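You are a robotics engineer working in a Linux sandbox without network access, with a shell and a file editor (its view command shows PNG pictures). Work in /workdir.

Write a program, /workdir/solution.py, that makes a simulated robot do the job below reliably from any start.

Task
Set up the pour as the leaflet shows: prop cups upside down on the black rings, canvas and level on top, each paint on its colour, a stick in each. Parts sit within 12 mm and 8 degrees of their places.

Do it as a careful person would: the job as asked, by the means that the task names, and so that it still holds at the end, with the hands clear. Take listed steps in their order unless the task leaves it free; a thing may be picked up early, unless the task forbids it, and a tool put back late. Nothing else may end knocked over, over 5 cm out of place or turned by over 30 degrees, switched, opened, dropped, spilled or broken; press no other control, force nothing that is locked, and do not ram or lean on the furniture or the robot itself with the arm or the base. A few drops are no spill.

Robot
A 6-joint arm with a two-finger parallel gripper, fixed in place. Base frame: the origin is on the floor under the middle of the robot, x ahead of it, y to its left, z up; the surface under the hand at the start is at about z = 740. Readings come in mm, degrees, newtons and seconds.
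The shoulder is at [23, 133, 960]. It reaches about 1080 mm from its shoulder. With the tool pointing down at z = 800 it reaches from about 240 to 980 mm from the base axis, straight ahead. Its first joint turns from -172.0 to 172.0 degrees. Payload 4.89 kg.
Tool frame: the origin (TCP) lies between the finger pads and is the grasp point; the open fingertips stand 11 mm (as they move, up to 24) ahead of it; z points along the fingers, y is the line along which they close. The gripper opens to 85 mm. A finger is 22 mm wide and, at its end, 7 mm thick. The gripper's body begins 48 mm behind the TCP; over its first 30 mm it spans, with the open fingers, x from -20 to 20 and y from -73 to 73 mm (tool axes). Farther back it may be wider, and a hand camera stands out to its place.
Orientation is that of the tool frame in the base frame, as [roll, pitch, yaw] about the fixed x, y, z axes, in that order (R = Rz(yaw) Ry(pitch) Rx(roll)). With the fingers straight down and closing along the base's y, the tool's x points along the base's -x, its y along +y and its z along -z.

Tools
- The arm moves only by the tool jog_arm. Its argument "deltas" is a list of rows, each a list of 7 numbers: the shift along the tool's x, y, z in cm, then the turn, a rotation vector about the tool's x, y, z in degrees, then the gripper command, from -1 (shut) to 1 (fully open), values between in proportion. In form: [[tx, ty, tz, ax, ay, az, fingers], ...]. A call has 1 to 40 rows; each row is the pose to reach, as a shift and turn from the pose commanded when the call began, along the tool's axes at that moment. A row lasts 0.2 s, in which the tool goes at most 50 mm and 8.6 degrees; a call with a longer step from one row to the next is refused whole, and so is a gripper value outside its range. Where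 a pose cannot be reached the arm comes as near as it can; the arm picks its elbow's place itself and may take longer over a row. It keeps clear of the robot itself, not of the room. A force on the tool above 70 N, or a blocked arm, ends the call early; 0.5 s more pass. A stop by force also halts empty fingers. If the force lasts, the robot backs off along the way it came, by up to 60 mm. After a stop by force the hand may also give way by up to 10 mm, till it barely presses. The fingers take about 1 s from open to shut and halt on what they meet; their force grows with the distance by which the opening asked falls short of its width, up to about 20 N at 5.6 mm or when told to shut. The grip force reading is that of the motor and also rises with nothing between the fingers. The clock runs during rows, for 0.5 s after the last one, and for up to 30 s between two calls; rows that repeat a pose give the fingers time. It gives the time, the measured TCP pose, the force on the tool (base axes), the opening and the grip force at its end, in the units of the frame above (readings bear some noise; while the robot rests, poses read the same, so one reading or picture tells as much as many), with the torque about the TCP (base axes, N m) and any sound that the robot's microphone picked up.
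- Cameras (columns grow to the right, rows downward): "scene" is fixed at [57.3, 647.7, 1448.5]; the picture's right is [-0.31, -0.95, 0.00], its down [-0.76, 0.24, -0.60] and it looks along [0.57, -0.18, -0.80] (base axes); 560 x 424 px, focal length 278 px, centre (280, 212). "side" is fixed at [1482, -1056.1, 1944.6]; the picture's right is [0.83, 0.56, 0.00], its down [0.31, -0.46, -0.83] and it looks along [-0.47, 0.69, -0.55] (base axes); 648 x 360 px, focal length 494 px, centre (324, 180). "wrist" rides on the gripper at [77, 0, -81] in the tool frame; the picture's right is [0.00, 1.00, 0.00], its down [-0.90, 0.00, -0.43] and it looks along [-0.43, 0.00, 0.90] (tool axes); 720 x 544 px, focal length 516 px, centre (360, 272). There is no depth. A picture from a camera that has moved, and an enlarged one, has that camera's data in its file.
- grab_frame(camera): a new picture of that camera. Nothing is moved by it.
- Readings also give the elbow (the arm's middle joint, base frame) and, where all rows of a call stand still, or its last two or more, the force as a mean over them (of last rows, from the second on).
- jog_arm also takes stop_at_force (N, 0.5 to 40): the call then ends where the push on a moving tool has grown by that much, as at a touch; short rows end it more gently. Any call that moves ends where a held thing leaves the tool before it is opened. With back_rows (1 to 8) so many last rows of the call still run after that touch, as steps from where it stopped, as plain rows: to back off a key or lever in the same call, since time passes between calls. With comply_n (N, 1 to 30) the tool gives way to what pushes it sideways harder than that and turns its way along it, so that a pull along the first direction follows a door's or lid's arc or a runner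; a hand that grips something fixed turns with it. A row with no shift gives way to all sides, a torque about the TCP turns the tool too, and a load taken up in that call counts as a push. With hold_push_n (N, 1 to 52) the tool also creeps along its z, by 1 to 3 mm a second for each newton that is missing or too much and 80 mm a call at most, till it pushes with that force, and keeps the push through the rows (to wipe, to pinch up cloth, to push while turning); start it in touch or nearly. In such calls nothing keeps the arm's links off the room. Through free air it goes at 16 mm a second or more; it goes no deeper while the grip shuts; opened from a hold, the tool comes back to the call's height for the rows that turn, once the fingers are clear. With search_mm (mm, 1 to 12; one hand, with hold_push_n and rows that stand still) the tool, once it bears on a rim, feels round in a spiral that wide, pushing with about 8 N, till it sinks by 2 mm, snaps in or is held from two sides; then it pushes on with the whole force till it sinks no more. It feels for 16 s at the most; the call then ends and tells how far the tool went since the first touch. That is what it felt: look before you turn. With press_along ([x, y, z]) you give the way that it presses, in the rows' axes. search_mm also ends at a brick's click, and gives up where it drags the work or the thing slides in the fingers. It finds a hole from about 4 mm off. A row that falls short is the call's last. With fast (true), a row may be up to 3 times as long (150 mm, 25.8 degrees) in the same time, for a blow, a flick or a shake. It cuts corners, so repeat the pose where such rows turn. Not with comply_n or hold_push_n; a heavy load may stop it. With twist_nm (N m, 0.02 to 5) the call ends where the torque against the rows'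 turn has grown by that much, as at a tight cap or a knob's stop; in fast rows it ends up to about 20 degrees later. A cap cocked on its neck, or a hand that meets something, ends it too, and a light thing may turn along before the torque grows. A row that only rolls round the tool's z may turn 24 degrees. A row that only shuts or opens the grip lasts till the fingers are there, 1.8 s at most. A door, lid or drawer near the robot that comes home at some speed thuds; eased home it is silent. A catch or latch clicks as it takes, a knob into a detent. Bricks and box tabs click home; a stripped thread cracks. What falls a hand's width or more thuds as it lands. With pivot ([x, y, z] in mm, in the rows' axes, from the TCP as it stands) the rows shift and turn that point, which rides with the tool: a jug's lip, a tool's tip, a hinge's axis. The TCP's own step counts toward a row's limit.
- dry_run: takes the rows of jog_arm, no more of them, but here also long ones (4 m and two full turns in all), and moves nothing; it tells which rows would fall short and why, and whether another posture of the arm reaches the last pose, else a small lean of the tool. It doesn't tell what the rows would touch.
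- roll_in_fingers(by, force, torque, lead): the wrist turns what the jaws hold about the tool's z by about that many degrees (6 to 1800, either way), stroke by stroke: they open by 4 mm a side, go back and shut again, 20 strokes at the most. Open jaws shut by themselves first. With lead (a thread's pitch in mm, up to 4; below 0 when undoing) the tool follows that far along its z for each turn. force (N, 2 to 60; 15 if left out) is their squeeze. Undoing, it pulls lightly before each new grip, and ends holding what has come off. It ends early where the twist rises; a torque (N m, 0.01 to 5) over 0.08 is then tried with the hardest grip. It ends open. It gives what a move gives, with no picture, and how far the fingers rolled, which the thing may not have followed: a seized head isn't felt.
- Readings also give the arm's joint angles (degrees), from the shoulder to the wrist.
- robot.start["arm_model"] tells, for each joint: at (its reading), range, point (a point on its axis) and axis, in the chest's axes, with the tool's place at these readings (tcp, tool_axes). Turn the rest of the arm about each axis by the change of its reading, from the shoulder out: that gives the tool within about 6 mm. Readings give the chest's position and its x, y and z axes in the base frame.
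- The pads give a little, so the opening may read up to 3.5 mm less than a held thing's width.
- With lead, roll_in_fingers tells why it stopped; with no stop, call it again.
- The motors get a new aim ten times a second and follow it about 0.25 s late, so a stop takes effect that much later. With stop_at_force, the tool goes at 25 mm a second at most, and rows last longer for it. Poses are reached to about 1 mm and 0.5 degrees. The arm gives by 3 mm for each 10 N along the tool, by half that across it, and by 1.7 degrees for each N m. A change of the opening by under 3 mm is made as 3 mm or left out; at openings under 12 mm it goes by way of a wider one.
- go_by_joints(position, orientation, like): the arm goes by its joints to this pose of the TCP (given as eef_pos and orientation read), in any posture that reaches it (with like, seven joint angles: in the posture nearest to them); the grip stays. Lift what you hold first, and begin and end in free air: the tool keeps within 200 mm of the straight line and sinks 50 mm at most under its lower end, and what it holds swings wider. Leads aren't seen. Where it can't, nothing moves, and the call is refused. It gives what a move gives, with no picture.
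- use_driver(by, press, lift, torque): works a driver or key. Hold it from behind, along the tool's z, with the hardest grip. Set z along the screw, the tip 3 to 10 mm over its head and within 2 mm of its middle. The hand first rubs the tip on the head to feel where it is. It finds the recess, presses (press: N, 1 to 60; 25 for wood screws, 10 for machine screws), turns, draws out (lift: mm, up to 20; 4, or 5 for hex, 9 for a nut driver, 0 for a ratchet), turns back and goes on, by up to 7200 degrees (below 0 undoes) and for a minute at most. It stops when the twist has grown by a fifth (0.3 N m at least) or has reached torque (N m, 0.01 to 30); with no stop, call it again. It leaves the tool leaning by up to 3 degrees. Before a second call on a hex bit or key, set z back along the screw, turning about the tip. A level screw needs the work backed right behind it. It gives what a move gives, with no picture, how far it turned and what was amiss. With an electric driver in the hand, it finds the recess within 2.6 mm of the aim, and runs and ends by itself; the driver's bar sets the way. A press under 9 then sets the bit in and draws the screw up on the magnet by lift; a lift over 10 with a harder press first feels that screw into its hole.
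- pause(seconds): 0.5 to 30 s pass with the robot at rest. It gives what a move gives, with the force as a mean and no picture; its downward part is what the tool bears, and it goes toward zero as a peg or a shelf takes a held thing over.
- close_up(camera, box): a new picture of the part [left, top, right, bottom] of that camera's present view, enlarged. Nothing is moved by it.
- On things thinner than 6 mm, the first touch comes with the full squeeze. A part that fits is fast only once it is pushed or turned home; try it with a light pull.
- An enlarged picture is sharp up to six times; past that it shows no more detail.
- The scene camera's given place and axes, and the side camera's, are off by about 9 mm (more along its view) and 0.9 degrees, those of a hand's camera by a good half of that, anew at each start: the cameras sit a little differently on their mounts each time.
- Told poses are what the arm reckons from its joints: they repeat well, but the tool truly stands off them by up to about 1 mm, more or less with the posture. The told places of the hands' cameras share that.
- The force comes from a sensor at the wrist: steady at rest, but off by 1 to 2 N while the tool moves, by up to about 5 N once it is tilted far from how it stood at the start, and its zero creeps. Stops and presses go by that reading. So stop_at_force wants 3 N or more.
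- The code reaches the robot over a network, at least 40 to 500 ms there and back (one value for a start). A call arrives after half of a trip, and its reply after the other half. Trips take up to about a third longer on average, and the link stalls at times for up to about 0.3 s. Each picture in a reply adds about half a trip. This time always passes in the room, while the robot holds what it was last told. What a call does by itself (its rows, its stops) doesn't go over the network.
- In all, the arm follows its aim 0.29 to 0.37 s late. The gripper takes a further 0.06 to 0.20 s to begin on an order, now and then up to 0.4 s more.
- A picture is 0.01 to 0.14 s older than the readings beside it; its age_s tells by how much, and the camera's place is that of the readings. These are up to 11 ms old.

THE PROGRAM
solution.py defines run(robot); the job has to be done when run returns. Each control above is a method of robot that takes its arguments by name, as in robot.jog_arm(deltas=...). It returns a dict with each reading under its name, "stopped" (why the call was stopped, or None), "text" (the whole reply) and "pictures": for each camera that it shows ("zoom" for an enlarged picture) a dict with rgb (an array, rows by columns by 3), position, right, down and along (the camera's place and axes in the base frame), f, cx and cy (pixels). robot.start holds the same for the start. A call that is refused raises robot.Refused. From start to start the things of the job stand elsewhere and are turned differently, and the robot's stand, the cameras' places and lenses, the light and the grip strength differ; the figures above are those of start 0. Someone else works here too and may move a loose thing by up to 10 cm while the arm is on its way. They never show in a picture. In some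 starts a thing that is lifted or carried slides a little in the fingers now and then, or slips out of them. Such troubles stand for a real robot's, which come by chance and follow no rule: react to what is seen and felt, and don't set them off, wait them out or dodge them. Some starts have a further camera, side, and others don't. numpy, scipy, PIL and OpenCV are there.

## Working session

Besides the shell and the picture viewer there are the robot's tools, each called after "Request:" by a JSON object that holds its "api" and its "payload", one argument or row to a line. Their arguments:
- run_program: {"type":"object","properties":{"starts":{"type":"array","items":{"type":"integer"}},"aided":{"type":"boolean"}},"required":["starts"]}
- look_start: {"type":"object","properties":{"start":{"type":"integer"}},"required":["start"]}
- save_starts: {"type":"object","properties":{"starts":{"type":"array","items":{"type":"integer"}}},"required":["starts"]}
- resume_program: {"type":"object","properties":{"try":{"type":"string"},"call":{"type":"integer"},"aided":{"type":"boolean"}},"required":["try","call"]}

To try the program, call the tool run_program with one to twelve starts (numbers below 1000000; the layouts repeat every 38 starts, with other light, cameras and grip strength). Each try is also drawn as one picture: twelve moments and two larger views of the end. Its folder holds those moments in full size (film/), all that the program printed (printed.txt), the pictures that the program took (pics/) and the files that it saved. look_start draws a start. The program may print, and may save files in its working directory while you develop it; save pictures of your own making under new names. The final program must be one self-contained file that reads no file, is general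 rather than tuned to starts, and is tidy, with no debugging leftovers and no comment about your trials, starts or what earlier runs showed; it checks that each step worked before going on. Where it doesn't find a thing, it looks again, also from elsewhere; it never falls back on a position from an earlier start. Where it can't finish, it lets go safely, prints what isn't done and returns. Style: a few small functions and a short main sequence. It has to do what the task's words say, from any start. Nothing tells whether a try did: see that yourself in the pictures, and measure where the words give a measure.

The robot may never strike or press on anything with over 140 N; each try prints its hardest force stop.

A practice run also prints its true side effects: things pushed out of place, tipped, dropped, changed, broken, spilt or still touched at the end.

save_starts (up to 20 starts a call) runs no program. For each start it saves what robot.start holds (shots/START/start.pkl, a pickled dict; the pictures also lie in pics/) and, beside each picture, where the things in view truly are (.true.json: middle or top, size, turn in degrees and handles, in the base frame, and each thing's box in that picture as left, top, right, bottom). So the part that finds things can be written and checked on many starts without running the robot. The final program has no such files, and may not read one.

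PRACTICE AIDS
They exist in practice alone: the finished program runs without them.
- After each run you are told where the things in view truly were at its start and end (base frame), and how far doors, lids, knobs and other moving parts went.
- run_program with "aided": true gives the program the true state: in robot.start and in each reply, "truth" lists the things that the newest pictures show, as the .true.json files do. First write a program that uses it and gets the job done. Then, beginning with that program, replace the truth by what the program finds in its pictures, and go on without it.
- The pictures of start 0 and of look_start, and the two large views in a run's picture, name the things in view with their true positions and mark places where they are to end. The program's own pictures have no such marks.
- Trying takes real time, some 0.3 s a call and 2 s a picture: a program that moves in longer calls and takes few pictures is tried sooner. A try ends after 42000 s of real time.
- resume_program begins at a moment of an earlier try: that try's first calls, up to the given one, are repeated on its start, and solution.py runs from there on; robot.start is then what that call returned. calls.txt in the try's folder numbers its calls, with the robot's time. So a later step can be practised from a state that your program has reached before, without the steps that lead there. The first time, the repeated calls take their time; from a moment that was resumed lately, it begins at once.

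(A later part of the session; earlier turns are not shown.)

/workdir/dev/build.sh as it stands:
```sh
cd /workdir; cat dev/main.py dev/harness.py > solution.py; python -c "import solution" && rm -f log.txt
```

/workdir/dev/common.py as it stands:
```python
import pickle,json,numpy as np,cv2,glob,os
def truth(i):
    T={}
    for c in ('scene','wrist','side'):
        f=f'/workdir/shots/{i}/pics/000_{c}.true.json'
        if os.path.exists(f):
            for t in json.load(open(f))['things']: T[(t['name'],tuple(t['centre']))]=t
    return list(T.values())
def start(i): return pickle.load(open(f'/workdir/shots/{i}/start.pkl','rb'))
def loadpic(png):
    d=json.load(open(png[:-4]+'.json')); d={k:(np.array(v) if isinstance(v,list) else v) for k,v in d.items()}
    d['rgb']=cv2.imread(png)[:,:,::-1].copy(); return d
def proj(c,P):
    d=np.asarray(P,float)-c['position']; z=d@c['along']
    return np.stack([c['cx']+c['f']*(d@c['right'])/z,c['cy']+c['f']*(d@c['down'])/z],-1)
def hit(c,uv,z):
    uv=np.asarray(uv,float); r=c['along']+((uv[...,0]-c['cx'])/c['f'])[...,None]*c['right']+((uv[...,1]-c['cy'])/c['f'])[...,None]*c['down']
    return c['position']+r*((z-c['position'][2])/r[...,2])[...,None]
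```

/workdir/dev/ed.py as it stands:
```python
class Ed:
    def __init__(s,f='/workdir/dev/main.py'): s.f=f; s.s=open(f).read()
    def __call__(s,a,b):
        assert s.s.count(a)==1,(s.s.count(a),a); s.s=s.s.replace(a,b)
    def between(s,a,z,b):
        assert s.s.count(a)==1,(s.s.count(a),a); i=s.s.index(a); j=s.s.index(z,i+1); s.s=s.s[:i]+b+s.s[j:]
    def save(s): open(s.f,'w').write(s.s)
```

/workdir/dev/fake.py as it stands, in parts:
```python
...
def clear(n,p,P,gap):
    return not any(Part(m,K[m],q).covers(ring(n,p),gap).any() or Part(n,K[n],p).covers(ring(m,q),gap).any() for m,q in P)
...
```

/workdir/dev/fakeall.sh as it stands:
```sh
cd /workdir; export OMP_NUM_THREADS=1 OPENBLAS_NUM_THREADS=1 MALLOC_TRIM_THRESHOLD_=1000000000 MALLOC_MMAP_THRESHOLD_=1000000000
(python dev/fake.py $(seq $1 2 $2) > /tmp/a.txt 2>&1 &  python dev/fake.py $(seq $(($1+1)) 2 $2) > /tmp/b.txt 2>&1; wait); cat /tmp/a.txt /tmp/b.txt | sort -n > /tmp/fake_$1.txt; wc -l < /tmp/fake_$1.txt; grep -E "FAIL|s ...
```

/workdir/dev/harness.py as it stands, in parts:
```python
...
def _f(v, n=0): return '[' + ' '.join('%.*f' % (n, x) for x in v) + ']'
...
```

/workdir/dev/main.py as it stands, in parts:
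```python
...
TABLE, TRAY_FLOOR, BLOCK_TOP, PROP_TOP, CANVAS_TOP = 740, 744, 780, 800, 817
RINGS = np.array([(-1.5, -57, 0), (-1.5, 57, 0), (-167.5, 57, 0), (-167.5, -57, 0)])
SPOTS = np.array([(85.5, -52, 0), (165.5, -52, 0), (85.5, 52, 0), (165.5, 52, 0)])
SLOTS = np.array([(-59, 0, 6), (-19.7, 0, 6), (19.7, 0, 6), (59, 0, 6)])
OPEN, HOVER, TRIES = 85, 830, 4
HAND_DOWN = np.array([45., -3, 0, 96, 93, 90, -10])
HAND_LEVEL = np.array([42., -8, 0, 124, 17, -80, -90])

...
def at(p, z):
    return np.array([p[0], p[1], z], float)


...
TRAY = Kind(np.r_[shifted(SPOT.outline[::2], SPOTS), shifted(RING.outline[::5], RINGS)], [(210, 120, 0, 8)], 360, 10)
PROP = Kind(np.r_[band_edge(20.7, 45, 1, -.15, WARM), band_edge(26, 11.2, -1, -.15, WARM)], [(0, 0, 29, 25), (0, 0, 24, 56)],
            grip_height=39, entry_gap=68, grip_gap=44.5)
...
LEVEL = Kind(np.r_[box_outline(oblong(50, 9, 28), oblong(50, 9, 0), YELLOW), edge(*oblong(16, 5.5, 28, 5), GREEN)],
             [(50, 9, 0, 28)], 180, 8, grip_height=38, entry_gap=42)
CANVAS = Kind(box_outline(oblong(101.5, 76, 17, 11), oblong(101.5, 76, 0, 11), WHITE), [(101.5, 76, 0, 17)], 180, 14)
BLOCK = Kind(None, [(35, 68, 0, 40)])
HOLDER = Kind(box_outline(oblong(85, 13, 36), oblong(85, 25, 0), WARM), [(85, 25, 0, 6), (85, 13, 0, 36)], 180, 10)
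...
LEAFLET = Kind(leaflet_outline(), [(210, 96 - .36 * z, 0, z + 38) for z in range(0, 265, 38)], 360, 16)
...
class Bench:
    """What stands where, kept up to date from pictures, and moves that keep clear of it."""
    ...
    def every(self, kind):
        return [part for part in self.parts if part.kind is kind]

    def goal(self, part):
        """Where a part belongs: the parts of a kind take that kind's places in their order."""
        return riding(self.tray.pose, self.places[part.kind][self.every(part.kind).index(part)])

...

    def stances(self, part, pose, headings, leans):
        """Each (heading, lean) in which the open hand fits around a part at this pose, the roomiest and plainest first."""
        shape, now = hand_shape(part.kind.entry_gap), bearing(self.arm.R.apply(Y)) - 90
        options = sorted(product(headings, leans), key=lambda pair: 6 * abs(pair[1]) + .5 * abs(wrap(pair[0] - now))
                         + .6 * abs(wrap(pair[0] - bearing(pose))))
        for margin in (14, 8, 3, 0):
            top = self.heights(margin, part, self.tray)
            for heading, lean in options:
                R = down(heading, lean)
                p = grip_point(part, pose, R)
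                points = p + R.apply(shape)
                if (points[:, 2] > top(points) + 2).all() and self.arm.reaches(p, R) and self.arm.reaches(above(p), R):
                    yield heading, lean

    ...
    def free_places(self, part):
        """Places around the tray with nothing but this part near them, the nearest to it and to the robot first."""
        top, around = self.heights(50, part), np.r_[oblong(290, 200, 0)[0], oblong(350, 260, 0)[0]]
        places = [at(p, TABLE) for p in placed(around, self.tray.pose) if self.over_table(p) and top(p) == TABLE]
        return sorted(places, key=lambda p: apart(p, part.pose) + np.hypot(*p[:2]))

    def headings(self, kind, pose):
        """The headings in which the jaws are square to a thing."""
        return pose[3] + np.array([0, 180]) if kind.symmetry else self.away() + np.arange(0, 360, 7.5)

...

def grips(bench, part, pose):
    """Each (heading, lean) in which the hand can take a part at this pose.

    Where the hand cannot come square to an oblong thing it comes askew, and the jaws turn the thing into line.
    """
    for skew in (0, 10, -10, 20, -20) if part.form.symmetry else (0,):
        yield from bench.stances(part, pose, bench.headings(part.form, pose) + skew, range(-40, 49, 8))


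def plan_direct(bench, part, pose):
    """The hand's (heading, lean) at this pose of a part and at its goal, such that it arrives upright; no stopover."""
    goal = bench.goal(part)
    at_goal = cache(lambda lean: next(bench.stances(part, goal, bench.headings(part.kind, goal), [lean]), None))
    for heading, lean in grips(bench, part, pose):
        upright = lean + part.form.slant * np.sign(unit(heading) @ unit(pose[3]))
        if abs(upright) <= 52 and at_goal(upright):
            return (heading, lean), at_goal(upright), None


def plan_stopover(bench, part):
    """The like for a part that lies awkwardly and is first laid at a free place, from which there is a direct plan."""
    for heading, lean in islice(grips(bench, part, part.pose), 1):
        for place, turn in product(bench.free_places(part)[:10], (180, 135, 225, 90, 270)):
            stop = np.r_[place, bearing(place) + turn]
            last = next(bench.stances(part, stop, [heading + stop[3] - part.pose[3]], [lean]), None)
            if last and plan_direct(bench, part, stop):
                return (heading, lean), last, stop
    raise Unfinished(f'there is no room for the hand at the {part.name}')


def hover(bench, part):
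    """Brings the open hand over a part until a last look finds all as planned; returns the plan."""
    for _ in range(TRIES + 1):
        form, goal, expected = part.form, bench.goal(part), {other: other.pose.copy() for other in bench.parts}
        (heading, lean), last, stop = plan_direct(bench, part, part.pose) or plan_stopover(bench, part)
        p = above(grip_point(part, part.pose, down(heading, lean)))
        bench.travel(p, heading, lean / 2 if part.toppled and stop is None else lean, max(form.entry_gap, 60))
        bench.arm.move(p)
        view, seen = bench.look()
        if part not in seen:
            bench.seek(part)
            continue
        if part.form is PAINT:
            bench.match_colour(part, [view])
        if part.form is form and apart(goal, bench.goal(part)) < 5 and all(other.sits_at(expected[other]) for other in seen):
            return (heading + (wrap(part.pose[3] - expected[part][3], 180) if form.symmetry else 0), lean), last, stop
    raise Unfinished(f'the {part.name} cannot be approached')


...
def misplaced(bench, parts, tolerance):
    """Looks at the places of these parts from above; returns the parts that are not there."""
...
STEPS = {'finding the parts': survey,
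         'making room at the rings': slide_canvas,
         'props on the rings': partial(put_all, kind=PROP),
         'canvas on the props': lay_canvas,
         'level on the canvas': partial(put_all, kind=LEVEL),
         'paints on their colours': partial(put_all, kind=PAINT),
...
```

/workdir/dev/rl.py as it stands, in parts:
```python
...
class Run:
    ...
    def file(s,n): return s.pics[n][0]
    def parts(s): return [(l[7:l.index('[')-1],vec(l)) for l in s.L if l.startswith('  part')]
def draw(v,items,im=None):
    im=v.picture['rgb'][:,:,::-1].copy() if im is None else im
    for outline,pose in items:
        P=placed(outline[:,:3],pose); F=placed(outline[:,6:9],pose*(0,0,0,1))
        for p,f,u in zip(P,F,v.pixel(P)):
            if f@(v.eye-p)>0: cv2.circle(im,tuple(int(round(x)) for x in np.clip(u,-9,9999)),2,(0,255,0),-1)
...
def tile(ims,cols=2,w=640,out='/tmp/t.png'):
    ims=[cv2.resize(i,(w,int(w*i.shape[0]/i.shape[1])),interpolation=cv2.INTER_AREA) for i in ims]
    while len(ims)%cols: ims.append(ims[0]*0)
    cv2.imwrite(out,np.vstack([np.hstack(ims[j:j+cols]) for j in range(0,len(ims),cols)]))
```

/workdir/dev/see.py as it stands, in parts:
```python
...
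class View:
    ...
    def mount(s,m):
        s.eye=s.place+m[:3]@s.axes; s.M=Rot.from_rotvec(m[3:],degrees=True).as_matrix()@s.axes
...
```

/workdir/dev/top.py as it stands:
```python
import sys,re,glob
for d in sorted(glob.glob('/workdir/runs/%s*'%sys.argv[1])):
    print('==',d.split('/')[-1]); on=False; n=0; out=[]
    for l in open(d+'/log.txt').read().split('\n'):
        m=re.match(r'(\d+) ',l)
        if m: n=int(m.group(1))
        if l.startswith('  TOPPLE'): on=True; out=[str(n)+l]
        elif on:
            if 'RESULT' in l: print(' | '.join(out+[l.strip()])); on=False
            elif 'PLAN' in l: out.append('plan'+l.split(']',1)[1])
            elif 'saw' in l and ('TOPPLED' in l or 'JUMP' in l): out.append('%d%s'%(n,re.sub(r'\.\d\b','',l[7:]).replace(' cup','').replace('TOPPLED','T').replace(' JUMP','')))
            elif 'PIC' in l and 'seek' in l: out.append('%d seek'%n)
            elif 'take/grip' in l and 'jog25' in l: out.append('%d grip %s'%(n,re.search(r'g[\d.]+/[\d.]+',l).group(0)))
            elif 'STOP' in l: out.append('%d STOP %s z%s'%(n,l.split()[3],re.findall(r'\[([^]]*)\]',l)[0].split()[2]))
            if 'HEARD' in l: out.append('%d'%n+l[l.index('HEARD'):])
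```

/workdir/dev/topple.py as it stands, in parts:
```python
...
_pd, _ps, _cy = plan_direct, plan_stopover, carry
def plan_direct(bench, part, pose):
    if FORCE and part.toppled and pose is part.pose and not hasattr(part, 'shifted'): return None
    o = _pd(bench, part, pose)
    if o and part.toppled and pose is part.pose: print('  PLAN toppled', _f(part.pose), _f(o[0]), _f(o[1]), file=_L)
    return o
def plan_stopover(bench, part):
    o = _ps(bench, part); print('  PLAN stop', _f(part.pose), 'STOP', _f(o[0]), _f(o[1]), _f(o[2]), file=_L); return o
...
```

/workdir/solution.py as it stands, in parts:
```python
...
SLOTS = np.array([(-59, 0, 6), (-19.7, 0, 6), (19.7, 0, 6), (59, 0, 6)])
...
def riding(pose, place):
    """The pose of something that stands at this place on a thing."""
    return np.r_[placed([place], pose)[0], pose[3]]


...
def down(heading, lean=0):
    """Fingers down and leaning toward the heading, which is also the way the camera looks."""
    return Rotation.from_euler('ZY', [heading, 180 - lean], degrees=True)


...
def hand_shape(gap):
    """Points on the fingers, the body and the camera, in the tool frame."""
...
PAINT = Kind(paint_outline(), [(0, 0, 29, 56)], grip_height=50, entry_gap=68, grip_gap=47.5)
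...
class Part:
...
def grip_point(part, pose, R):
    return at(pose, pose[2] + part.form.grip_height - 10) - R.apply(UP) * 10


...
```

```bash
cd /workdir; cp dev/main_v043.py solution.py; python dev/top.py 044 | cut -c1-1400
```

```text
== 044_start12
138  TOPPLE prop cup [540 496 750 290] top toward 84 | 144 prop T [530 507 744 82] d11 s0.51 | plan STOP [82 0] [179 0] [616 590 740 179] | 147 prop T [530 506 744 82] d0 s0.54  | 150 grip g45.6/2.0 | 162 prop T [614 586 740 176] d3 s0.52  | plan [356 40] [400 -52] | 165 prop T [613 589 740 179] d3 s0.63  | 168 grip g45.6/2.7 | 174 STOP put/put/carry/carry/move z779 | RESULT ok prop cup
284  TOPPLE paint cup [678 283 746 156] top toward 399 | 291 paint T [681 265 740 41] d22 s0.69 | plan STOP [42 8] [149 8] [671 167 740 149] | 294 paint T [681 265 740 41] d0 s0.66  | 297 grip g46.4/3.3 | 303 STOP put/put/carry/carry/move z774 | 309 paint T [672 167 740 150] d1 s0.62  | plan [150 -32] [145 49] | 312 paint T [672 166 740 149] d0 s0.70  | 315 grip g46.4/2.4 | 319 STOP put/put/carry/carry/travel z813 | RESULT ok paint cup
341  TOPPLE paint cup [741 255 746 45] top toward 317 | 347 paint T [734 258 740 316] d13 s0.54 | plan STOP [317 0] [153 0] [739 241 740 153] | 350 paint T [735 260 740 315] d1 s0.68  | 353 grip g46.4/3.4 | 366 paint T [739 240 740 154] d0 s0.56  | plan [154 -32] [138 49] | 369 paint T [740 240 740 153] d1 s0.69  | 372 grip g46.4/2.3 | RESULT ok paint cup
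== 044_start13
52  TOPPLE prop cup [299 627 746 34] top toward 223 | 58 prop T [295 623 740 216] d1 s0.52  | plan STOP [396 0] [428 0] [278 693 740 248] | 61 prop T [293 626 740 220] d3 s0.68  | plan STOP [400 0] [428 0] [278 693 740 248] | 64 prop T [293 626 740 219] d0 s0.69  | 67 grip g47.2/9.0 | 79 prop T [279 692 740 249] d2 s0.54  | plan [429 40] [409 -52] | 82 prop T [279 692 740 250] d0 s0.65  | 85 grip g45.6/2.0 | 91 STOP put/put/carry/carry/move z780 | RESULT ok prop cup
131  TOPPLE prop cup [553 398 750 125] top toward 50 | 137 prop T [604 379 744 66] d52 s0.52 | plan STOP [67 0] [161 0] [760 370 740 161] | 140 prop T [604 380 744 67] d0 s0.52  | 143 grip g45.2/1.0 | 155 prop T [755 367 740 161] d6 s0.50  | plan [341 40] [394 -52] | 158 prop T [754 370 740 162] d3 s0.59  | 161 grip g47.6/8.5 | 162 STOP put/put/take/grip z772 | 167 STOP put/put/carry/carry/move z779 | RESULT ok prop cup
186  TOPPLE prop cup [468 616 750 81] top toward 139 | 192 prop T [669 297 740 131] d88 s0.30 | 192 prop T [496 682 740 168] d70 s0.26 | plan STOP [349 16] [419 16] [438 736 740 239] | 195 prop T [499 691 740 166] d9 s0.66 | plan STOP [346 48] [419 48] [438 736 740 239] | 198 prop T [500 691 740 166] d0 s0.55  | 201 grip g46.0/1.4 | plan [419 40] [109 -52] | 216 prop T [427 741 740 242] d11 s0.66 | plan [422 40] [109 -52] | 219 prop T [427 740 740 242] d0 s0.66  | 222 grip g45.6/2.6 | 226 STOP put/put/carry/carry/travel z804 | 232 prop T [675 293 740 136] d6 s0.41  | 232 prop T [569 608 740 235] d20 s0.64 | plan [236 -40] [394 52] | 236 prop T [568 609 740 236] d0 s0.64  | 239 grip g45.2/0.3 | 239HEARD:crack | 240 STOP put/put/take/grip z772 | RESULT ok prop cup
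343  TOPPLE paint cup [811 314 746 20] top toward 277 | 352 paint T [810 318 740 277] d10 s0.53 | plan STOP [457 0] [336 0] [786 302 740 156] | 355 paint T [810 318 740 277] d0 s0.56  | 358 grip g53.8/0.9 | 359 STOP put/put/take/grip z774 | 370 paint T [786 299 740 155] d2 s0.37  | plan [345 32] [94 -49] | 373 paint T [787 300 740 155] d1 s0.42  | 375 STOP put/put/take/move z801 | 381 paint T [786 300 740 154] d0 s0.37  | plan [344 32] [94 -49] | 384 paint T [787 300 740 156] d0 s0.43  | 386 STOP put/put/take/move z801 | 392 paint T [786 300 740 154] d1 s0.37  | plan [345 32] [94 -49] | 395 paint T [787 301 740 155] d1 s0.43  | 397 STOP put/put/take/move z801 | 403 paint T [786 300 740 155] d1 s0.35  | plan [345 32] [94 -49] | 406 paint T [787 300 740 155] d1 s0.43  | 408 STOP put/put/take/move z800 | 414 paint T [786 299 740 154] d1 s0.36  | plan [345 32] [94 -49] | 417 paint T [786 300 740 155] d1 s0.41  | 419 STOP put/put/take/move z799 | 425 paint T [785 299 740 154] d1 s0.37  | plan [345 32] [94 -49] | 428 paint T [787 300 740 155] d1 s0.42  | 430 STOP put/put/take/move z797 | RESULT the paint cup does not stay in its place
== 044_start3
64  TOPPLE prop cup [335 626 746 169] top toward 372 | 71 prop T [348 622 740 12] d8 s0.49 | plan STOP [13 0] [198 0] [336 658 740 198] | 74 prop T [348 624 740 13] d1 s0.55  | 77 grip g46.0/1.6 | 91 prop T [335 657 740 198] d1 s0.66  | plan [198 -40] [108 52] | 95 prop T [335 658 740 197] d0 s0.65  | 98 grip g43.9/3.3 | 104 STOP put/put/carry/carry/move z778 | RESULT ok prop cup
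213  TOPPLE paint cup [579 256 750 128] top toward 305 | 219 paint T [571 261 744 305] d15 s0.51 | plan STOP [306 0] [150 0] [672 184 740 150] | 222 paint T [572 263 744 305] d2 s0.46  | 225 grip g47.5/6.9 | 238 paint T [669 184 740 152] d2 s0.45  | plan [323 40] [370 -41] | 241 paint T [669 185 740 150] d0 s0.32  | 244 grip g50.9/1.4 | 245 STOP put/put/take/grip z772 | 251 STOP put/put/carry/carry/move z784 | RESULT ok paint cup
296  TOPPLE paint cup [607 294 750 269] top toward 398 | 303 paint T [602 292 744 38] d10 s0.60 | plan STOP [39 0] [146 0] [596 119 740 146] | 306 paint T [603 292 744 38] d0 s0.62  | 309 grip g41.5/18.5 | 310 STOP put/put/take/grip z778 | 316 STOP put/put/carry/carry/move z774 | 322 paint T [594 120 740 145] d2 s0.62  | plan [146 -32] [138 49] | 325 paint T [594 119 740 145] d0 s0.70  | 328 grip g46.0/4.2 | 337 STOP put/put/carry/carry/move z779 | RESULT ok paint cup
356  TOPPLE paint cup [791 88 746 28] top toward 326 | 362 paint T [791 96 740 329] d12 s0.66 | plan STOP [329 0] [185 0] [618 59 740 185] | 365 paint T [791 96 740 329] d0 s0.69  | 368 grip g46.4/3.3 | 369 STOP put/put/take/grip z774 | 381 paint T [615 58 740 185] d2 s0.57  | plan [366 32] [340 -49] | 384 paint T [615 58 740 185] d0 s0.34  | 387 grip g46.0/3.0 | 393 STOP put/put/carry/carry/move z779 | RESULT ok paint cup
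== 044_start8
133  TOPPLE prop cup [295 790 746 39] top toward 182 | 142 prop T [282 784 740 181] d7 s0.54  | plan STOP [362 0] [385 0] [246 676 740 205] | 145 prop T [281 784 740 181] d0 s0.70  | 148 grip g45.7/2.2 | 154 STOP put/put/carry/carry/move z774 | 160 prop T [247 674 740 202] d2 s0.52  | plan [202 -40] [108 52] | 164 prop T [246 677 740 204] d3 s0.63  | 167 grip g46.4/2.0 | 173 STOP put/put/carry/carry/move z777 | RESULT ok prop cup
264  TOPPLE paint cup [755 150 746 54] top toward 505 | 273 paint T [761 145 740 145] d14 s0.52 | plan STOP [325 0] [368 0] [533 78 740 188] | 276 paint T [760 145 740 145] d0 s0.56  | 279 grip g45.7/4.0 | 285 STOP put/put/carry/carry/move z775 | 291 paint T [533 79 740 188] d1 s0.56  | plan [368 32] [356 -49] | 294 paint T [532 78 740 188] d1 s0.42  | 297 grip g45.4/7.9 | 298 STOP put/put/take/grip z773 | 303 STOP put/put/carry/carry/move z780 | RESULT ok paint cup
322  TOPPLE paint cup [605 277 746 107] top toward 247 | 328 paint T [604 277 740 247] d6 s0.50  | plan STOP [427 0] [375 0] [511 138 740 195] | 331 paint T [605 277 740 246] d1 s0.56  | 334 grip g45.7/1.5 | 346 paint T [509 138 740 195] d1 s0.62  | plan [376 32] [378 -49] | 349 paint T [509 137 740 196] d0 s0.34  | 352 grip g45.7/3.3 | 358 STOP put/put/carry/carry/move z778 | RESULT ok paint cup
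```

```bash
cd /workdir; cmp solution.py dev/main_v043.py && echo "solution is v043"; grep -E "^(23[6-9]|24[0-2]|35[5-9]|37[3-7]) " runs/044_start13/log.txt | cut -c1-190; cd dev; python - <<'E'
from rl import *
r=Run('044_start13')
tile([cv2.imread(r.file(n)) for n in (236,355,370,373)],2,560)
P=r.parts(); print([(n,p) for n,p in P if 'holder' in n])
holder=[p for n,p in P if 'holder' in n][0]
part=Part('paint cup',PAINT,np.array([787,300,740,155.]),True,True)
R=down(345,32); p=grip_point(part,part.pose,R); pts=p+R.apply(hand_shape(68))
for slot in SLOTS:
    s=riding(holder,slot); d=np.hypot(*(pts[:,:2]-s[:2]).T); low=pts[:,2]<860
    print(s,'nearest low hand point',d[low].min().round(1),pts[low][d[low].argmin()])
E
```

```text
solution is v043
236 PIC put/put/hover/look
237 t629 jog4 put/put/take/move [565 604 830] [-180 -40 56] F [-0.4 0.7 4.3] g67.9/0.1  
238 t633 jog7 put/put/take/move [566 604 772] [-180 -40 56] F [-0.5 0.5 4.6] g67.9/0.1  
239 t640 jog25 put/put/take/grip [565 604 771] [-180 -40 56] F [-0.2 0.5 4.2] g45.2/0.3  HEARD:crack
240 t641 jog1 put/put/take/grip [565 604 772] [-180 -40 56] F [-0.7 0.4 4.3] g45.6/1.1 STOP:stopped in row 1: the held thing left the tool; the commanded pose is  
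241 t642 pau0 put/put/take/grip [565 604 772] [-180 -40 56] F [-0.6 0.4 4.4] g45.6/1.3  
242 t643 pau0 put/put/take/grip [565 604 772] [-180 -40 56] F [-0.5 0.2 4.3] g45.6/0.8  
355 PIC put/put/hover/look
356 t941 jog2 put/put/take/move [811 319 830] [180 -0 -82] F [0.0 0.1 0.0] g67.9/0.1  
357 t944 jog7 put/put/take/move [810 319 774] [180 -0 -82] F [0.0 0.2 0.3] g67.9/0.1  
358 t951 jog25 put/put/take/grip [810 318 774] [180 -0 -82] F [0.3 0.1 0.1] g53.8/0.9 STOP:stopped in row 25: the held thing left the tool; the commanded pose is 
359 t953 jog1 put/put/take/grip [810 318 774] [180 -0 -82] F [0.3 0.2 0.7] g46.0/2.4 STOP:stopped in row 1: the held thing left the tool; the commanded pose is  
373 PIC put/put/hover/look
374 t990 jog4 put/put/take/move [782 302 830] [180 32 166] F [-0.5 -0.8 -0.2] g68.2/0.0  
375 t993 jog7 put/put/take/move [782 302 801] [180 32 166] F [0.2 -1.0 -0.6] g68.2/0.0 STOP:stopped in row 5: the force on the tool changed by as much as was aske row's line 
376 t994 jog1 put/put/let_go/grip [782 302 801] [180 32 166] F [-0.2 -1.0 -0.7] g68.2/0.0  
377 t995 pau0 put/put/let_go/grip [782 302 801] [180 32 166] F [-0.4 -1.3 -0.6] g68.2/0.0  
[('stick holder', array([736. , 239.8, 740. , 135.1]))]
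[777.8 198.2 746.  135.1] nearest low hand point 43.5 [761.4 238.4 813.9]
[750.  225.9 746.  135.1] nearest low hand point 13.2 [753.6 238.6 826.1]
[722.  253.7 746.  135.1] nearest low hand point 6.7 [722.4 247.  806. ]
[694.2 281.4 746.  135.1] nearest low hand point 10.4 [704.1 284.6 846.2]
```

View /tmp/t.png

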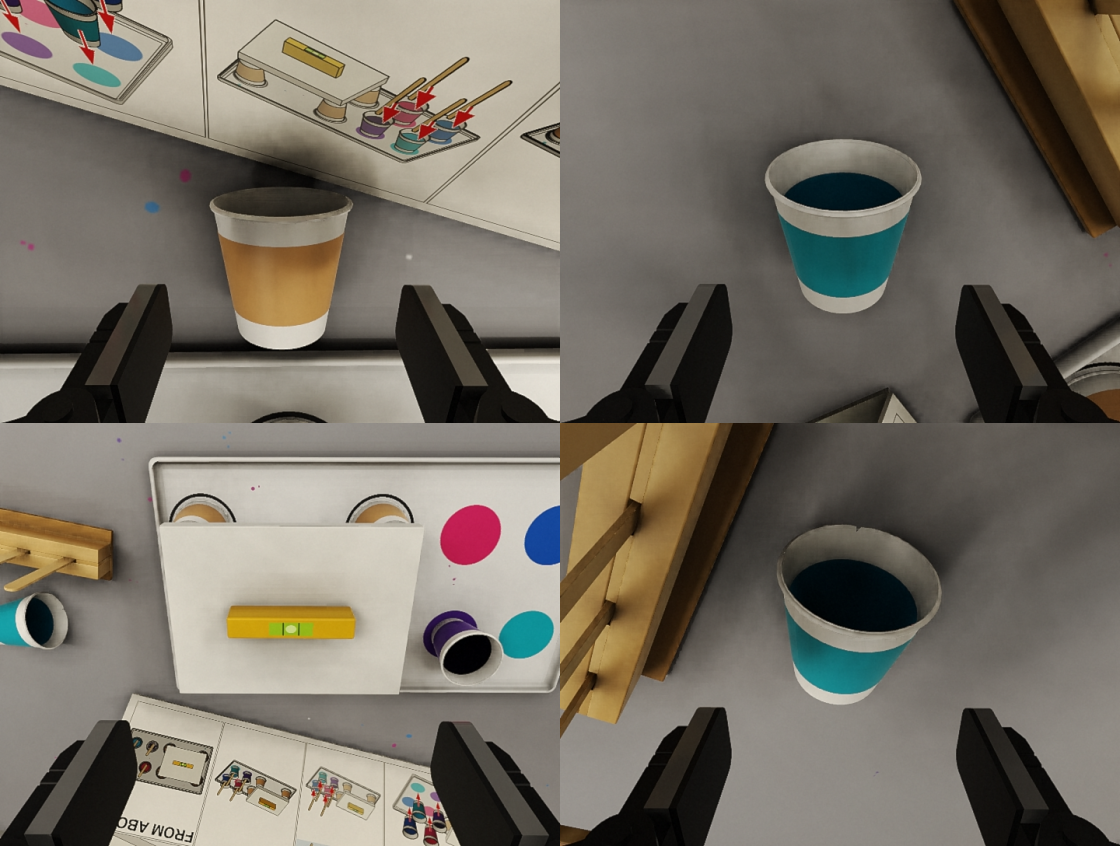

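```bash
cd /workdir/dev && python3 - <<'E'
from ed import Ed
rep=Ed()
rep('OPEN, HOVER, TRIES = 85, 830, 4\n','OPEN, HOVER, TRIES = 85, 830, 4\nMARGINS = 14, 8, 3, 0\n')
rep('def stances(self, part, pose, headings, leans):','def stances(self, part, pose, headings, leans, margins=MARGINS):')
rep('for margin in (14, 8, 3, 0):','for margin in margins:')
rep('def grips(bench, part, pose):','def grips(bench, part, pose, margins=MARGINS):')
rep('bench.headings(part.form, pose) + skew, range(-40, 49, 8))','bench.headings(part.form, pose) + skew, range(-40, 49, 8), margins)')
rep('def plan_direct(bench, part, pose):','def plan_direct(bench, part, pose, margins):')
rep('for heading, lean in grips(bench, part, pose):','for heading, lean in grips(bench, part, pose, margins):')
rep('if last and plan_direct(bench, part, stop):','if last and plan_direct(bench, part, stop, [22]):')
rep('bench.free_places(part)[:10]','bench.free_places(part)')
rep('''        (heading, lean), last, stop = plan_direct(bench, part, part.pose) or plan_stopover(bench, part)
''','''        margins = MARGINS[:2] if part.toppled else MARGINS
        (heading, lean), last, stop = plan_direct(bench, part, part.pose, margins) or plan_stopover(bench, part)
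''')
rep.save()
s=open('topple.py').read()
s=s.replace('def plan_direct(bench, part, pose):','def plan_direct(bench, part, pose, margins):').replace('_pd(bench, part, pose)','_pd(bench, part, pose, margins)')
open('topple.py','w').write(s)
E
cd /workdir; time TOP=1 bash dev/fakeall.sh 0 23; cat /tmp/fake_0.txt | cut -c1-250 | grep S
```

```text
24
0 ok 24s skew [0] +S1+++++++ 
1 ok 38s skew [0] +S3[pro r958 y74 there is no room]+S5+++S1+S1+ 
2 ok 27s skew [0] +++++S2++S1+ 
3 ok 32s skew [0] +S2++++++S4+ 
4 ok 35s skew [0] +S1+S6++++S2++ 
5 ok 34s skew [0] S7+++S1+++++ 
6 ok 35s skew [0] S6+++++S2+S1++ 
7 ok 66s skew [0] S28[pro r864 y26 there is no room]S9++++++S2+ 
8 ok 25s skew [15] +S3+++++++ 
9 ok 38s skew [0] S7+++++S1++S2+ 
10 ok 30s skew [0] +S5++S1+++++ 
11 ok 35s skew [0] S8+S2+++++++ 
12 ok 35s skew [0] ++++S2+S1++S3+ 
13 ok 29s skew [0] ++++++S2+S3[pai r605 y-37 there is no room] 
14 ok 27s skew [0] +++S1+++++ 
15 ok 41s skew [5] +++S5+S4[pai r783 y-130 there is no room]+S3++ 
16 ok 26s skew [15] ++S3++++++ 
18 ok 40s skew [0] +++S9+++S2++ 
20 ok 43s skew [15] +S1+++S2+S1+S5++ 
21 ok 39s skew [0] +++S1++S3++S3[pai r696 y86 there is no room] 
22 ok 39s skew [0] ++S2+S7+++++ 
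23 ok 23s skew [0] ++++++S2++ 
real	7m5.367s
user	12m53.482s
sys	0m0.854s
```

```bash
cd /workdir; sed -i 's/plan_direct(bench, part, stop, \[22\])/plan_direct(bench, part, stop, [18])/' dev/main.py; bash dev/build.sh; echo built
```

```text
built
```

Request:
{"api": "run_program", "payload": {
  "starts": [179],
  "aided": true
}}

```text
start 179: the program ran to its end; ended at 749 s after 325 calls; force stops 0; side effects: none; picture: runs/045_start179/film.png
truly, at the start (base frame, mm): marked pouring tray middle [552.0, 418.0, 746.0], turned -40.0 degrees; empty prop cup middle [409.0, 653.0, 768.0], turned -56.0 degrees; empty prop cup middle [338.0, 742.0, 768.0], turned -42.0 degrees; empty prop cup middle [479.0, 747.0, 768.0], turned -72.0 degrees; empty prop cup middle [583.0, 802.0, 768.0], turned -39.0 degrees; oblong blank canvas middle [279.0, 579.0, 788.0], turned -58.0 degrees; pocket level middle [575.0, 696.0, 754.0], turned -42.0 degrees; pink banded cup middle [740.0, 62.0, 768.0], turned 164.0 degrees; short stir stick middle [911.0, 306.0, 803.0], turned -70.0 degrees; blue banded cup middle [677.0, 160.0, 768.0], turned -59.0 degrees; short stir stick middle [924.0, 268.0, 803.0], turned -70.0 degrees; purple banded cup middle [855.0, 32.0, 768.0], turned 7.0 degrees; short stir stick middle [937.0, 234.0, 803.0], turned 110.0 degrees; teal banded cup middle [783.0, 234.0, 768.0], turned -69.0 degrees; short stir stick middle [950.0, 196.0, 803.0], turned 110.0 degrees; canvas rest block middle [279.0, 579.0, 760.0], turned -58.0 degrees
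truly, at the end (base frame, mm): marked pouring tray middle [552.0, 418.0, 746.0], turned -40.0 degrees; empty prop cup middle [387.0, 481.0, 772.0], turned -49.0 degrees; empty prop cup middle [460.0, 569.0, 772.0], turned -56.0 degrees; empty prop cup middle [515.0, 375.0, 772.0], turned -86.0 degrees; empty prop cup middle [586.0, 462.0, 772.0], turned -47.0 degrees; oblong blank canvas middle [488.0, 472.0, 809.0], turned -39.0 degrees; pocket level middle [488.0, 469.0, 831.0], turned 140.0 degrees; pink banded cup middle [650.0, 401.0, 772.0], turned -167.0 degrees; short stir stick middle [597.0, 336.0, 794.0], turned 51.0 degrees; blue banded cup middle [711.0, 352.0, 772.0], turned -67.0 degrees; short stir stick middle [659.0, 285.0, 795.0], turned 49.0 degrees; purple banded cup middle [585.0, 322.0, 772.0], turned 36.0 degrees; short stir stick middle [662.0, 415.0, 794.0], turned 51.0 degrees; teal banded cup middle [647.0, 271.0, 772.0], turned -84.0 degrees; short stir stick middle [723.0, 365.0, 794.0], turned 49.0 degrees
The pour is set up.
```

```bash
cd /workdir; grep -E "^  (mount|part)" runs/045_start179/log.txt; cd dev; python - <<'E'
from rl import *
from common import start
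r=Run('045_start179'); P=r.parts()
import pickle
s=start(179%38)
print(list(s.keys()))
code='''

# ---- resume harness
def survey(b):
    b.mount = np.array(%r)
    K = {'tray': TRAY, 'canvas': CANVAS, 'prop cup': PROP, 'paint cup': PAINT, 'level': LEVEL, 'stick holder': HOLDER, 'leaflet': LEAFLET, 'block': BLOCK}
    b.parts = [Part(n, K[n], np.array(p), n in ('paint cup', 'stick holder', 'level')) for n, p in %r]
    b.tray = b.parts[0]
    b.places = {PROP: RINGS, PAINT: SPOTS, CANVAS: [at(RINGS.mean(0), PROP_TOP - TRAY_FLOOR)], LEVEL: [at(RINGS.mean(0), CANVAS_TOP - TRAY_FLOOR)]}
    for k in b.places:
        for p in b.every(k): p.pose = b.goal(p)
    Bench.match_colour = lambda *a: None
    print('  mount', _f(b.mount, 1), file=_L)
    misplaced(b, b.every(PAINT), 7)
for _k in list(STEPS)[:5]: del STEPS[_k]
_S = dict(STEPS); STEPS.clear(); STEPS['resume'] = survey; STEPS.update(_S)
_ps = plan_stopover
def plan_stopover(bench, part):
    o = _ps(bench, part); print('  PLAN stop', _f(part.pose), 'STOP', _f(o[0]), _f(o[1]), _f(o[2]), file=_L); return o
'''%(r.mount.tolist(),[(n,p.tolist()) for n,p in P])
open('/tmp/res.py','w').write(code)
E
cd /workdir; cat dev/main.py dev/harness.py /tmp/res.py > solution.py; python -c "import solution" && rm -f log.txt
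```

```text
  mount [1.3 1.8 -2.2 -0.1 -0.4 -0.1] cpu 70
  part tray [551.6 417.5 744.0 320.2]
  part canvas [277.7 578.7 780.0 122.0]
  part block [277.7 578.7 740.0 122.0]
  part paint cup [853.5 31.0 740.0 0.0]
  part paint cup [782.6 234.0 740.0 0.0]
  part prop cup [408.4 653.1 740.0 0.0]
  part prop cup [337.7 742.0 740.0 0.0]
  part paint cup [739.6 61.1 740.0 0.0]
  part paint cup [676.2 159.1 740.0 0.0]
  part prop cup [478.7 747.5 740.0 0.0]
  part level [574.1 695.9 740.0 138.2]
  part stick holder [931.2 251.3 740.0 109.9]
  part prop cup [582.8 801.6 740.0 0.0]
  part leaflet [849.3 666.5 740.0 309.8]
['stopped', 'text', 't', 'eef_pos', 'orientation', 'contact_force', 'torque', 'finger_gap', 'grasp_force', 'joint angles', 'elbow', 'chest position', 'chest axes', 'pictures', 'arm_model']
```

Request:
{"api": "resume_program", "payload": {
  "try": "043_start179",
  "call": 254,
  "aided": true
}}

```text
start 179: the program ran to its end; ended at 925 s after 142 calls; force stops 0; side effects: none; picture: runs/046_start179/film.png
truly, at the start (base frame, mm): marked pouring tray middle [552.0, 418.0, 746.0], turned -40.0 degrees; empty prop cup middle [409.0, 653.0, 768.0], turned -56.0 degrees; empty prop cup middle [338.0, 742.0, 768.0], turned -42.0 degrees; empty prop cup middle [479.0, 747.0, 768.0], turned -72.0 degrees; empty prop cup middle [583.0, 802.0, 768.0], turned -39.0 degrees; oblong blank canvas middle [279.0, 579.0, 788.0], turned -58.0 degrees; pocket level middle [575.0, 696.0, 754.0], turned -42.0 degrees; pink banded cup middle [740.0, 62.0, 768.0], turned 164.0 degrees; short stir stick middle [911.0, 306.0, 803.0], turned -70.0 degrees; blue banded cup middle [677.0, 160.0, 768.0], turned -59.0 degrees; short stir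 stick middle [924.0, 268.0, 803.0], turned -70.0 degrees; purple banded cup middle [855.0, 32.0, 768.0], turned 7.0 degrees; short stir stick middle [937.0, 234.0, 803.0], turned 110.0 degrees; teal banded cup middle [783.0, 234.0, 768.0], turned -69.0 degrees; short stir stick middle [950.0, 196.0, 803.0], turned 110.0 degrees; canvas rest block middle [279.0, 579.0, 760.0], turned -58.0 degrees
truly, at the end (base frame, mm): marked pouring tray middle [552.0, 418.0, 746.0], turned -40.0 degrees; empty prop cup middle [387.0, 482.0, 772.0], turned -49.0 degrees; empty prop cup middle [461.0, 569.0, 772.0], turned -56.0 degrees; empty prop cup middle [515.0, 375.0, 772.0], turned -86.0 degrees; empty prop cup middle [588.0, 462.0, 772.0], turned -46.0 degrees; oblong blank canvas middle [489.0, 473.0, 809.0], turned -39.0 degrees; pocket level middle [487.0, 470.0, 831.0], turned 141.0 degrees; pink banded cup middle [651.0, 403.0, 772.0], turned -167.0 degrees; short stir stick middle [596.0, 336.0, 795.0], turned 48.0 degrees; blue banded cup middle [711.0, 352.0, 772.0], turned 19.0 degrees; short stir stick middle [659.0, 284.0, 795.0], turned 48.0 degrees; purple banded cup middle [584.0, 323.0, 772.0], turned 28.0 degrees; short stir stick middle [662.0, 417.0, 794.0], turned 51.0 degrees; teal banded cup middle [647.0, 271.0, 772.0], turned -83.0 degrees; short stir stick middle [722.0, 366.0, 795.0], turned 52.0 degrees
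The pour is set up.
```

```bash
cd /workdir; grep -E "PLAN|HEARD|TOPPLED|STOP:" runs/046_start179/log.txt | cut -c1-170 | head -14; (cat dev/main.py dev/harness.py; echo "TOPPLE={'prop cup':.4,'paint cup':.6}; SEED=5; FORCE=False"; cat dev/topple.py) > solution.py; python -c "import solution" && rm -f log.txt; echo built
```

```text
    saw paint cup TOPPLED [868.0 247.4 740.0 34.9] d3.8 s0.53 
    saw paint cup TOPPLED [869.4 245.3 740.0 31.8] d2.6 s0.63 
  PLAN stop [869 245 740 32] STOP [32 8] [151 8] [758 213 740 151]
    saw paint cup TOPPLED [869.5 245.6 740.0 31.9] d0.3 s0.64 
    saw paint cup TOPPLED [758.6 216.5 740.0 151.6] d3.8 s0.61 
    saw paint cup TOPPLED [759.4 215.3 740.0 150.0] d1.4 s0.66 
47 t734 jog25 put/take/grip [755 218 772] [-180 -32 -30] F [0.7 -0.2 0.6] g53.6/1.1 STOP:stopped in row 25: the held thing left the tool; the commanded pose is 
53 t748 jog11 put/carry/move [718 347 775] [-180 49 -40] F [-1.4 -2.2 2.5] g45.1/2.1 STOP:stopped in row 11: the held thing left the tool; the commanded pose is 
76 t796 jog8 add_stick/stand_stick [600 343 854] [180 -12 -130] F [-0.3 -1.1 1.9] g9.9/45.0 STOP:stopped in row 8: the force on the tool changed by as much as was aske ro
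94 t831 jog7 add_stick/stand_stick [662 291 853] [180 -12 -130] F [0.0 -0.8 1.5] g9.9/44.7 STOP:stopped in row 7: the force on the tool changed by as much as was aske row
built
```

Request:
{"api": "run_program", "payload": {
  "starts": [13,5,7,9],
  "aided": true
}}

```text
start 13: the program ran to its end; ended at 1054 s after 395 calls; force stops 0; side effects: none; picture: runs/047_start13/film.png
truly, at the start (base frame, mm): marked pouring tray middle [477.0, 470.0, 746.0], turned 146.0 degrees; empty prop cup middle [262.0, 681.0, 768.0], turned -52.0 degrees; empty prop cup middle [181.0, 751.0, 768.0], turned -39.0 degrees; empty prop cup middle [352.0, 758.0, 768.0], turned -33.0 degrees; empty prop cup middle [251.0, 820.0, 768.0], turned -21.0 degrees; oblong blank canvas middle [97.0, 618.0, 788.0], turned -34.0 degrees; pocket level middle [815.0, 306.0, 754.0], turned -106.0 degrees; pink banded cup middle [490.0, 134.0, 768.0], turned 108.0 degrees; short stir stick middle [694.0, 282.0, 803.0], turned -45.0 degrees; blue banded cup middle [776.0, 50.0, 768.0], turned -100.0 degrees; short stir stick middle [722.0, 254.0, 803.0], turned -45.0 degrees; purple banded cup middle [592.0, 190.0, 768.0], turned -43.0 degrees; short stir stick middle [748.0, 228.0, 803.0], turned 135.0 degrees; teal banded cup middle [899.0, 272.0, 768.0], turned 150.0 degrees; short stir stick middle [777.0, 199.0, 803.0], turned 135.0 degrees; stick holder middle [735.0, 241.0, 758.0], turned -45.0 degrees
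truly, at the end (base frame, mm): marked pouring tray middle [477.0, 470.0, 746.0], turned 146.0 degrees; empty prop cup middle [446.0, 421.0, 772.0], turned 113.0 degrees; empty prop cup middle [511.0, 517.0, 772.0], turned -62.0 degrees; empty prop cup middle [584.0, 328.0, 772.0], turned -61.0 degrees; empty prop cup middle [648.0, 423.0, 772.0], turned 157.0 degrees; oblong blank canvas middle [550.0, 423.0, 809.0], turned -34.0 degrees; pocket level middle [550.0, 421.0, 831.0], turned 146.0 degrees; pink banded cup middle [378.0, 474.0, 772.0], turned 142.0 degrees; short stir stick middle [694.0, 282.0, 803.0], turned -45.0 degrees; blue banded cup middle [311.0, 518.0, 772.0], turned -84.0 degrees; short stir stick middle [722.0, 254.0, 803.0], turned -45.0 degrees; purple banded cup middle [435.0, 560.0, 772.0], turned 30.0 degrees; short stir stick middle [748.0, 228.0, 803.0], turned 135.0 degrees; teal banded cup middle [368.0, 604.0, 772.0], turned 83.0 degrees; short stir stick middle [777.0, 199.0, 803.0], turned 135.0 degrees; canvas rest block middle [97.0, 618.0, 760.0], turned -34.0 degrees
The pour is set up.

start 5: the program ran to its end; ended at 909 s after 353 calls; force stops 0; side effects: none; picture: runs/047_start5/film.png
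truly, at the start (base frame, mm): marked pouring tray middle [430.0, 435.0, 746.0], turned -45.0 degrees; empty prop cup middle [439.0, 716.0, 768.0], turned -77.0 degrees; empty prop cup middle [270.0, 734.0, 768.0], turned -79.0 degrees; empty prop cup middle [359.0, 765.0, 768.0], turned -53.0 degrees; empty prop cup middle [386.0, 864.0, 768.0], turned -21.0 degrees; oblong blank canvas middle [189.0, 594.0, 788.0], turned -42.0 degrees; pocket level middle [617.0, 529.0, 754.0], turned 72.0 degrees; pink banded cup middle [670.0, 97.0, 768.0], turned 122.0 degrees; short stir stick middle [745.0, 261.0, 803.0], turned -39.0 degrees; blue banded cup middle [591.0, 160.0, 768.0], turned 164.0 degrees; short stir stick middle [776.0, 236.0, 803.0], turned -39.0 degrees; purple banded cup middle [698.0, 189.0, 768.0], turned -120.0 degrees; short stir stick middle [804.0, 213.0, 803.0], turned 141.0 degrees; teal banded cup middle [775.0, 57.0, 768.0], turned 148.0 degrees; short stir stick middle [835.0, 187.0, 803.0], turned 141.0 degrees; stick holder middle [790.0, 224.0, 758.0], turned -39.0 degrees
truly, at the end (base frame, mm): marked pouring tray middle [430.0, 435.0, 746.0], turned -45.0 degrees; empty prop cup middle [351.0, 594.0, 772.0], turned -76.0 degrees; empty prop cup middle [271.0, 515.0, 772.0], turned -20.0 degrees; empty prop cup middle [387.0, 397.0, 772.0], turned -68.0 degrees; empty prop cup middle [468.0, 477.0, 772.0], turned -34.0 degrees; oblong blank canvas middle [372.0, 496.0, 809.0], turned -44.0 degrees; pocket level middle [371.0, 495.0, 831.0], turned 135.0 degrees; pink banded cup middle [526.0, 413.0, 772.0], turned -99.0 degrees; blue banded cup middle [582.0, 355.0, 772.0], turned -44.0 degrees; short stir stick middle [776.0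, 236.0, 803.0], turned -39.0 degrees; purple banded cup middle [454.0, 340.0, 772.0], turned -97.0 degrees; short stir stick middle [804.0, 213.0, 803.0], turned 141.0 degrees; teal banded cup middle [510.0, 283.0, 772.0], turned 141.0 degrees
The pour is set up.

start 7: the program ran to its end; ended at 1164 s after 487 calls; force stops 0; side effects: none; picture: runs/047_start7/film.png
truly, at the start (base frame, mm): marked pouring tray middle [566.0, 506.0, 746.0], turned -47.0 degrees; empty prop cup middle [402.0, 716.0, 768.0], turned -57.0 degrees; empty prop cup middle [333.0, 781.0, 768.0], turned -48.0 degrees; empty prop cup middle [473.0, 820.0, 768.0], turned -18.0 degrees; empty prop cup middle [392.0, 891.0, 768.0], turned -35.0 degrees; oblong blank canvas middle [260.0, 658.0, 788.0], turned -35.0 degrees; pocket level middle [640.0, 661.0, 754.0], turned 128.0 degrees; pink banded cup middle [782.0, 124.0, 768.0], turned -1.0 degrees; blue banded cup middle [899.0, 90.0, 768.0], turned 14.0 degrees; purple banded cup middle [692.0, 222.0, 768.0], turned 120.0 degrees; teal banded cup middle [977.0, 370.0, 768.0], turned -49.0 degrees
truly, at the end (base frame, mm): marked pouring tray middle [567.0, 504.0, 746.0], turned -47.0 degrees; empty prop cup middle [408.0, 587.0, 772.0], turned -24.0 degrees; empty prop cup middle [493.0, 667.0, 772.0], turned -63.0 degrees; empty prop cup middle [521.0, 466.0, 772.0], turned 78.0 degrees; empty prop cup middle [606.0, 545.0, 772.0], turned -59.0 degrees; oblong blank canvas middle [511.0, 565.0, 809.0], turned -46.0 degrees; pocket level middle [509.0, 566.0, 831.0], turned 133.0 degrees; pink banded cup middle [659.0, 480.0, 772.0], turned -56.0 degrees; blue banded cup middle [818.0,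 177.0, 763.0], turned 1.0 degrees; purple banded cup middle [585.0, 411.0, 772.0], turned -126.0 degrees; teal banded cup middle [637.0, 350.0, 772.0], turned 148.0 degrees; stick holder middle [886.0, 314.0, 758.0], turned -39.0 degrees; leaflet middle [880.0, 675.0, 873.0], turned -34.0 degrees
Stopped because the paint cup does not stay in its place. Not done: paints on their colours.

start 9: the program ran to its end; ended at 802 s after 305 calls; force stops 0; side effects: none; picture: runs/047_start9/film.png
truly, at the start (base frame, mm): marked pouring tray middle [530.0, 375.0, 746.0], turned -54.0 degrees; empty prop cup middle [357.0, 638.0, 768.0], turned -50.0 degrees; empty prop cup middle [317.0, 705.0, 768.0], turned -44.0 degrees; empty prop cup middle [526.0, 667.0, 768.0], turned -54.0 degrees; empty prop cup middle [404.0, 822.0, 768.0], turned -61.0 degrees; oblong blank canvas middle [246.0, 556.0, 788.0], turned -40.0 degrees; pocket level middle [834.0, 390.0, 754.0], turned 116.0 degrees; pink banded cup middle [767.0, 10.0, 768.0], turned 117.0 degrees; blue banded cup middle [676.0, 91.0, 768.0], turned -66.0 degrees; purple banded cup middle [941.0, 290.0, 768.0], turned 99.0 degrees; teal banded cup middle [842.0, 91.0, 768.0], turned 127.0 degrees
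truly, at the end (base frame, mm): marked pouring tray middle [530.0, 375.0, 746.0], turned -54.0 degrees; empty prop cup middle [385.0, 479.0, 772.0], turned -161.0 degrees; empty prop cup middle [476.0, 545.0, 772.0], turned -66.0 degrees; empty prop cup middle [482.0, 344.0, 772.0], turned -67.0 degrees; empty prop cup middle [575.0, 411.0, 772.0], turned -84.0 degrees; oblong blank canvas middle [481.0, 444.0, 809.0], turned -54.0 degrees; pocket level middle [480.0, 443.0, 831.0], turned 126.0 degrees; pink banded cup middle [621.0, 337.0, 772.0], turned -69.0 degrees; short stir stick middle [801.0, 250.0, 803.0], turned -45.0 degrees; blue banded cup middle [668.0, 272.0, 772.0], turned -87.0 degrees; purple banded cup middle [538.0, 277.0, 772.0], turned 136.0 degrees; teal banded cup middle [584.0, 213.0, 772.0], turned -145.0 degrees
The pour is set up.
```

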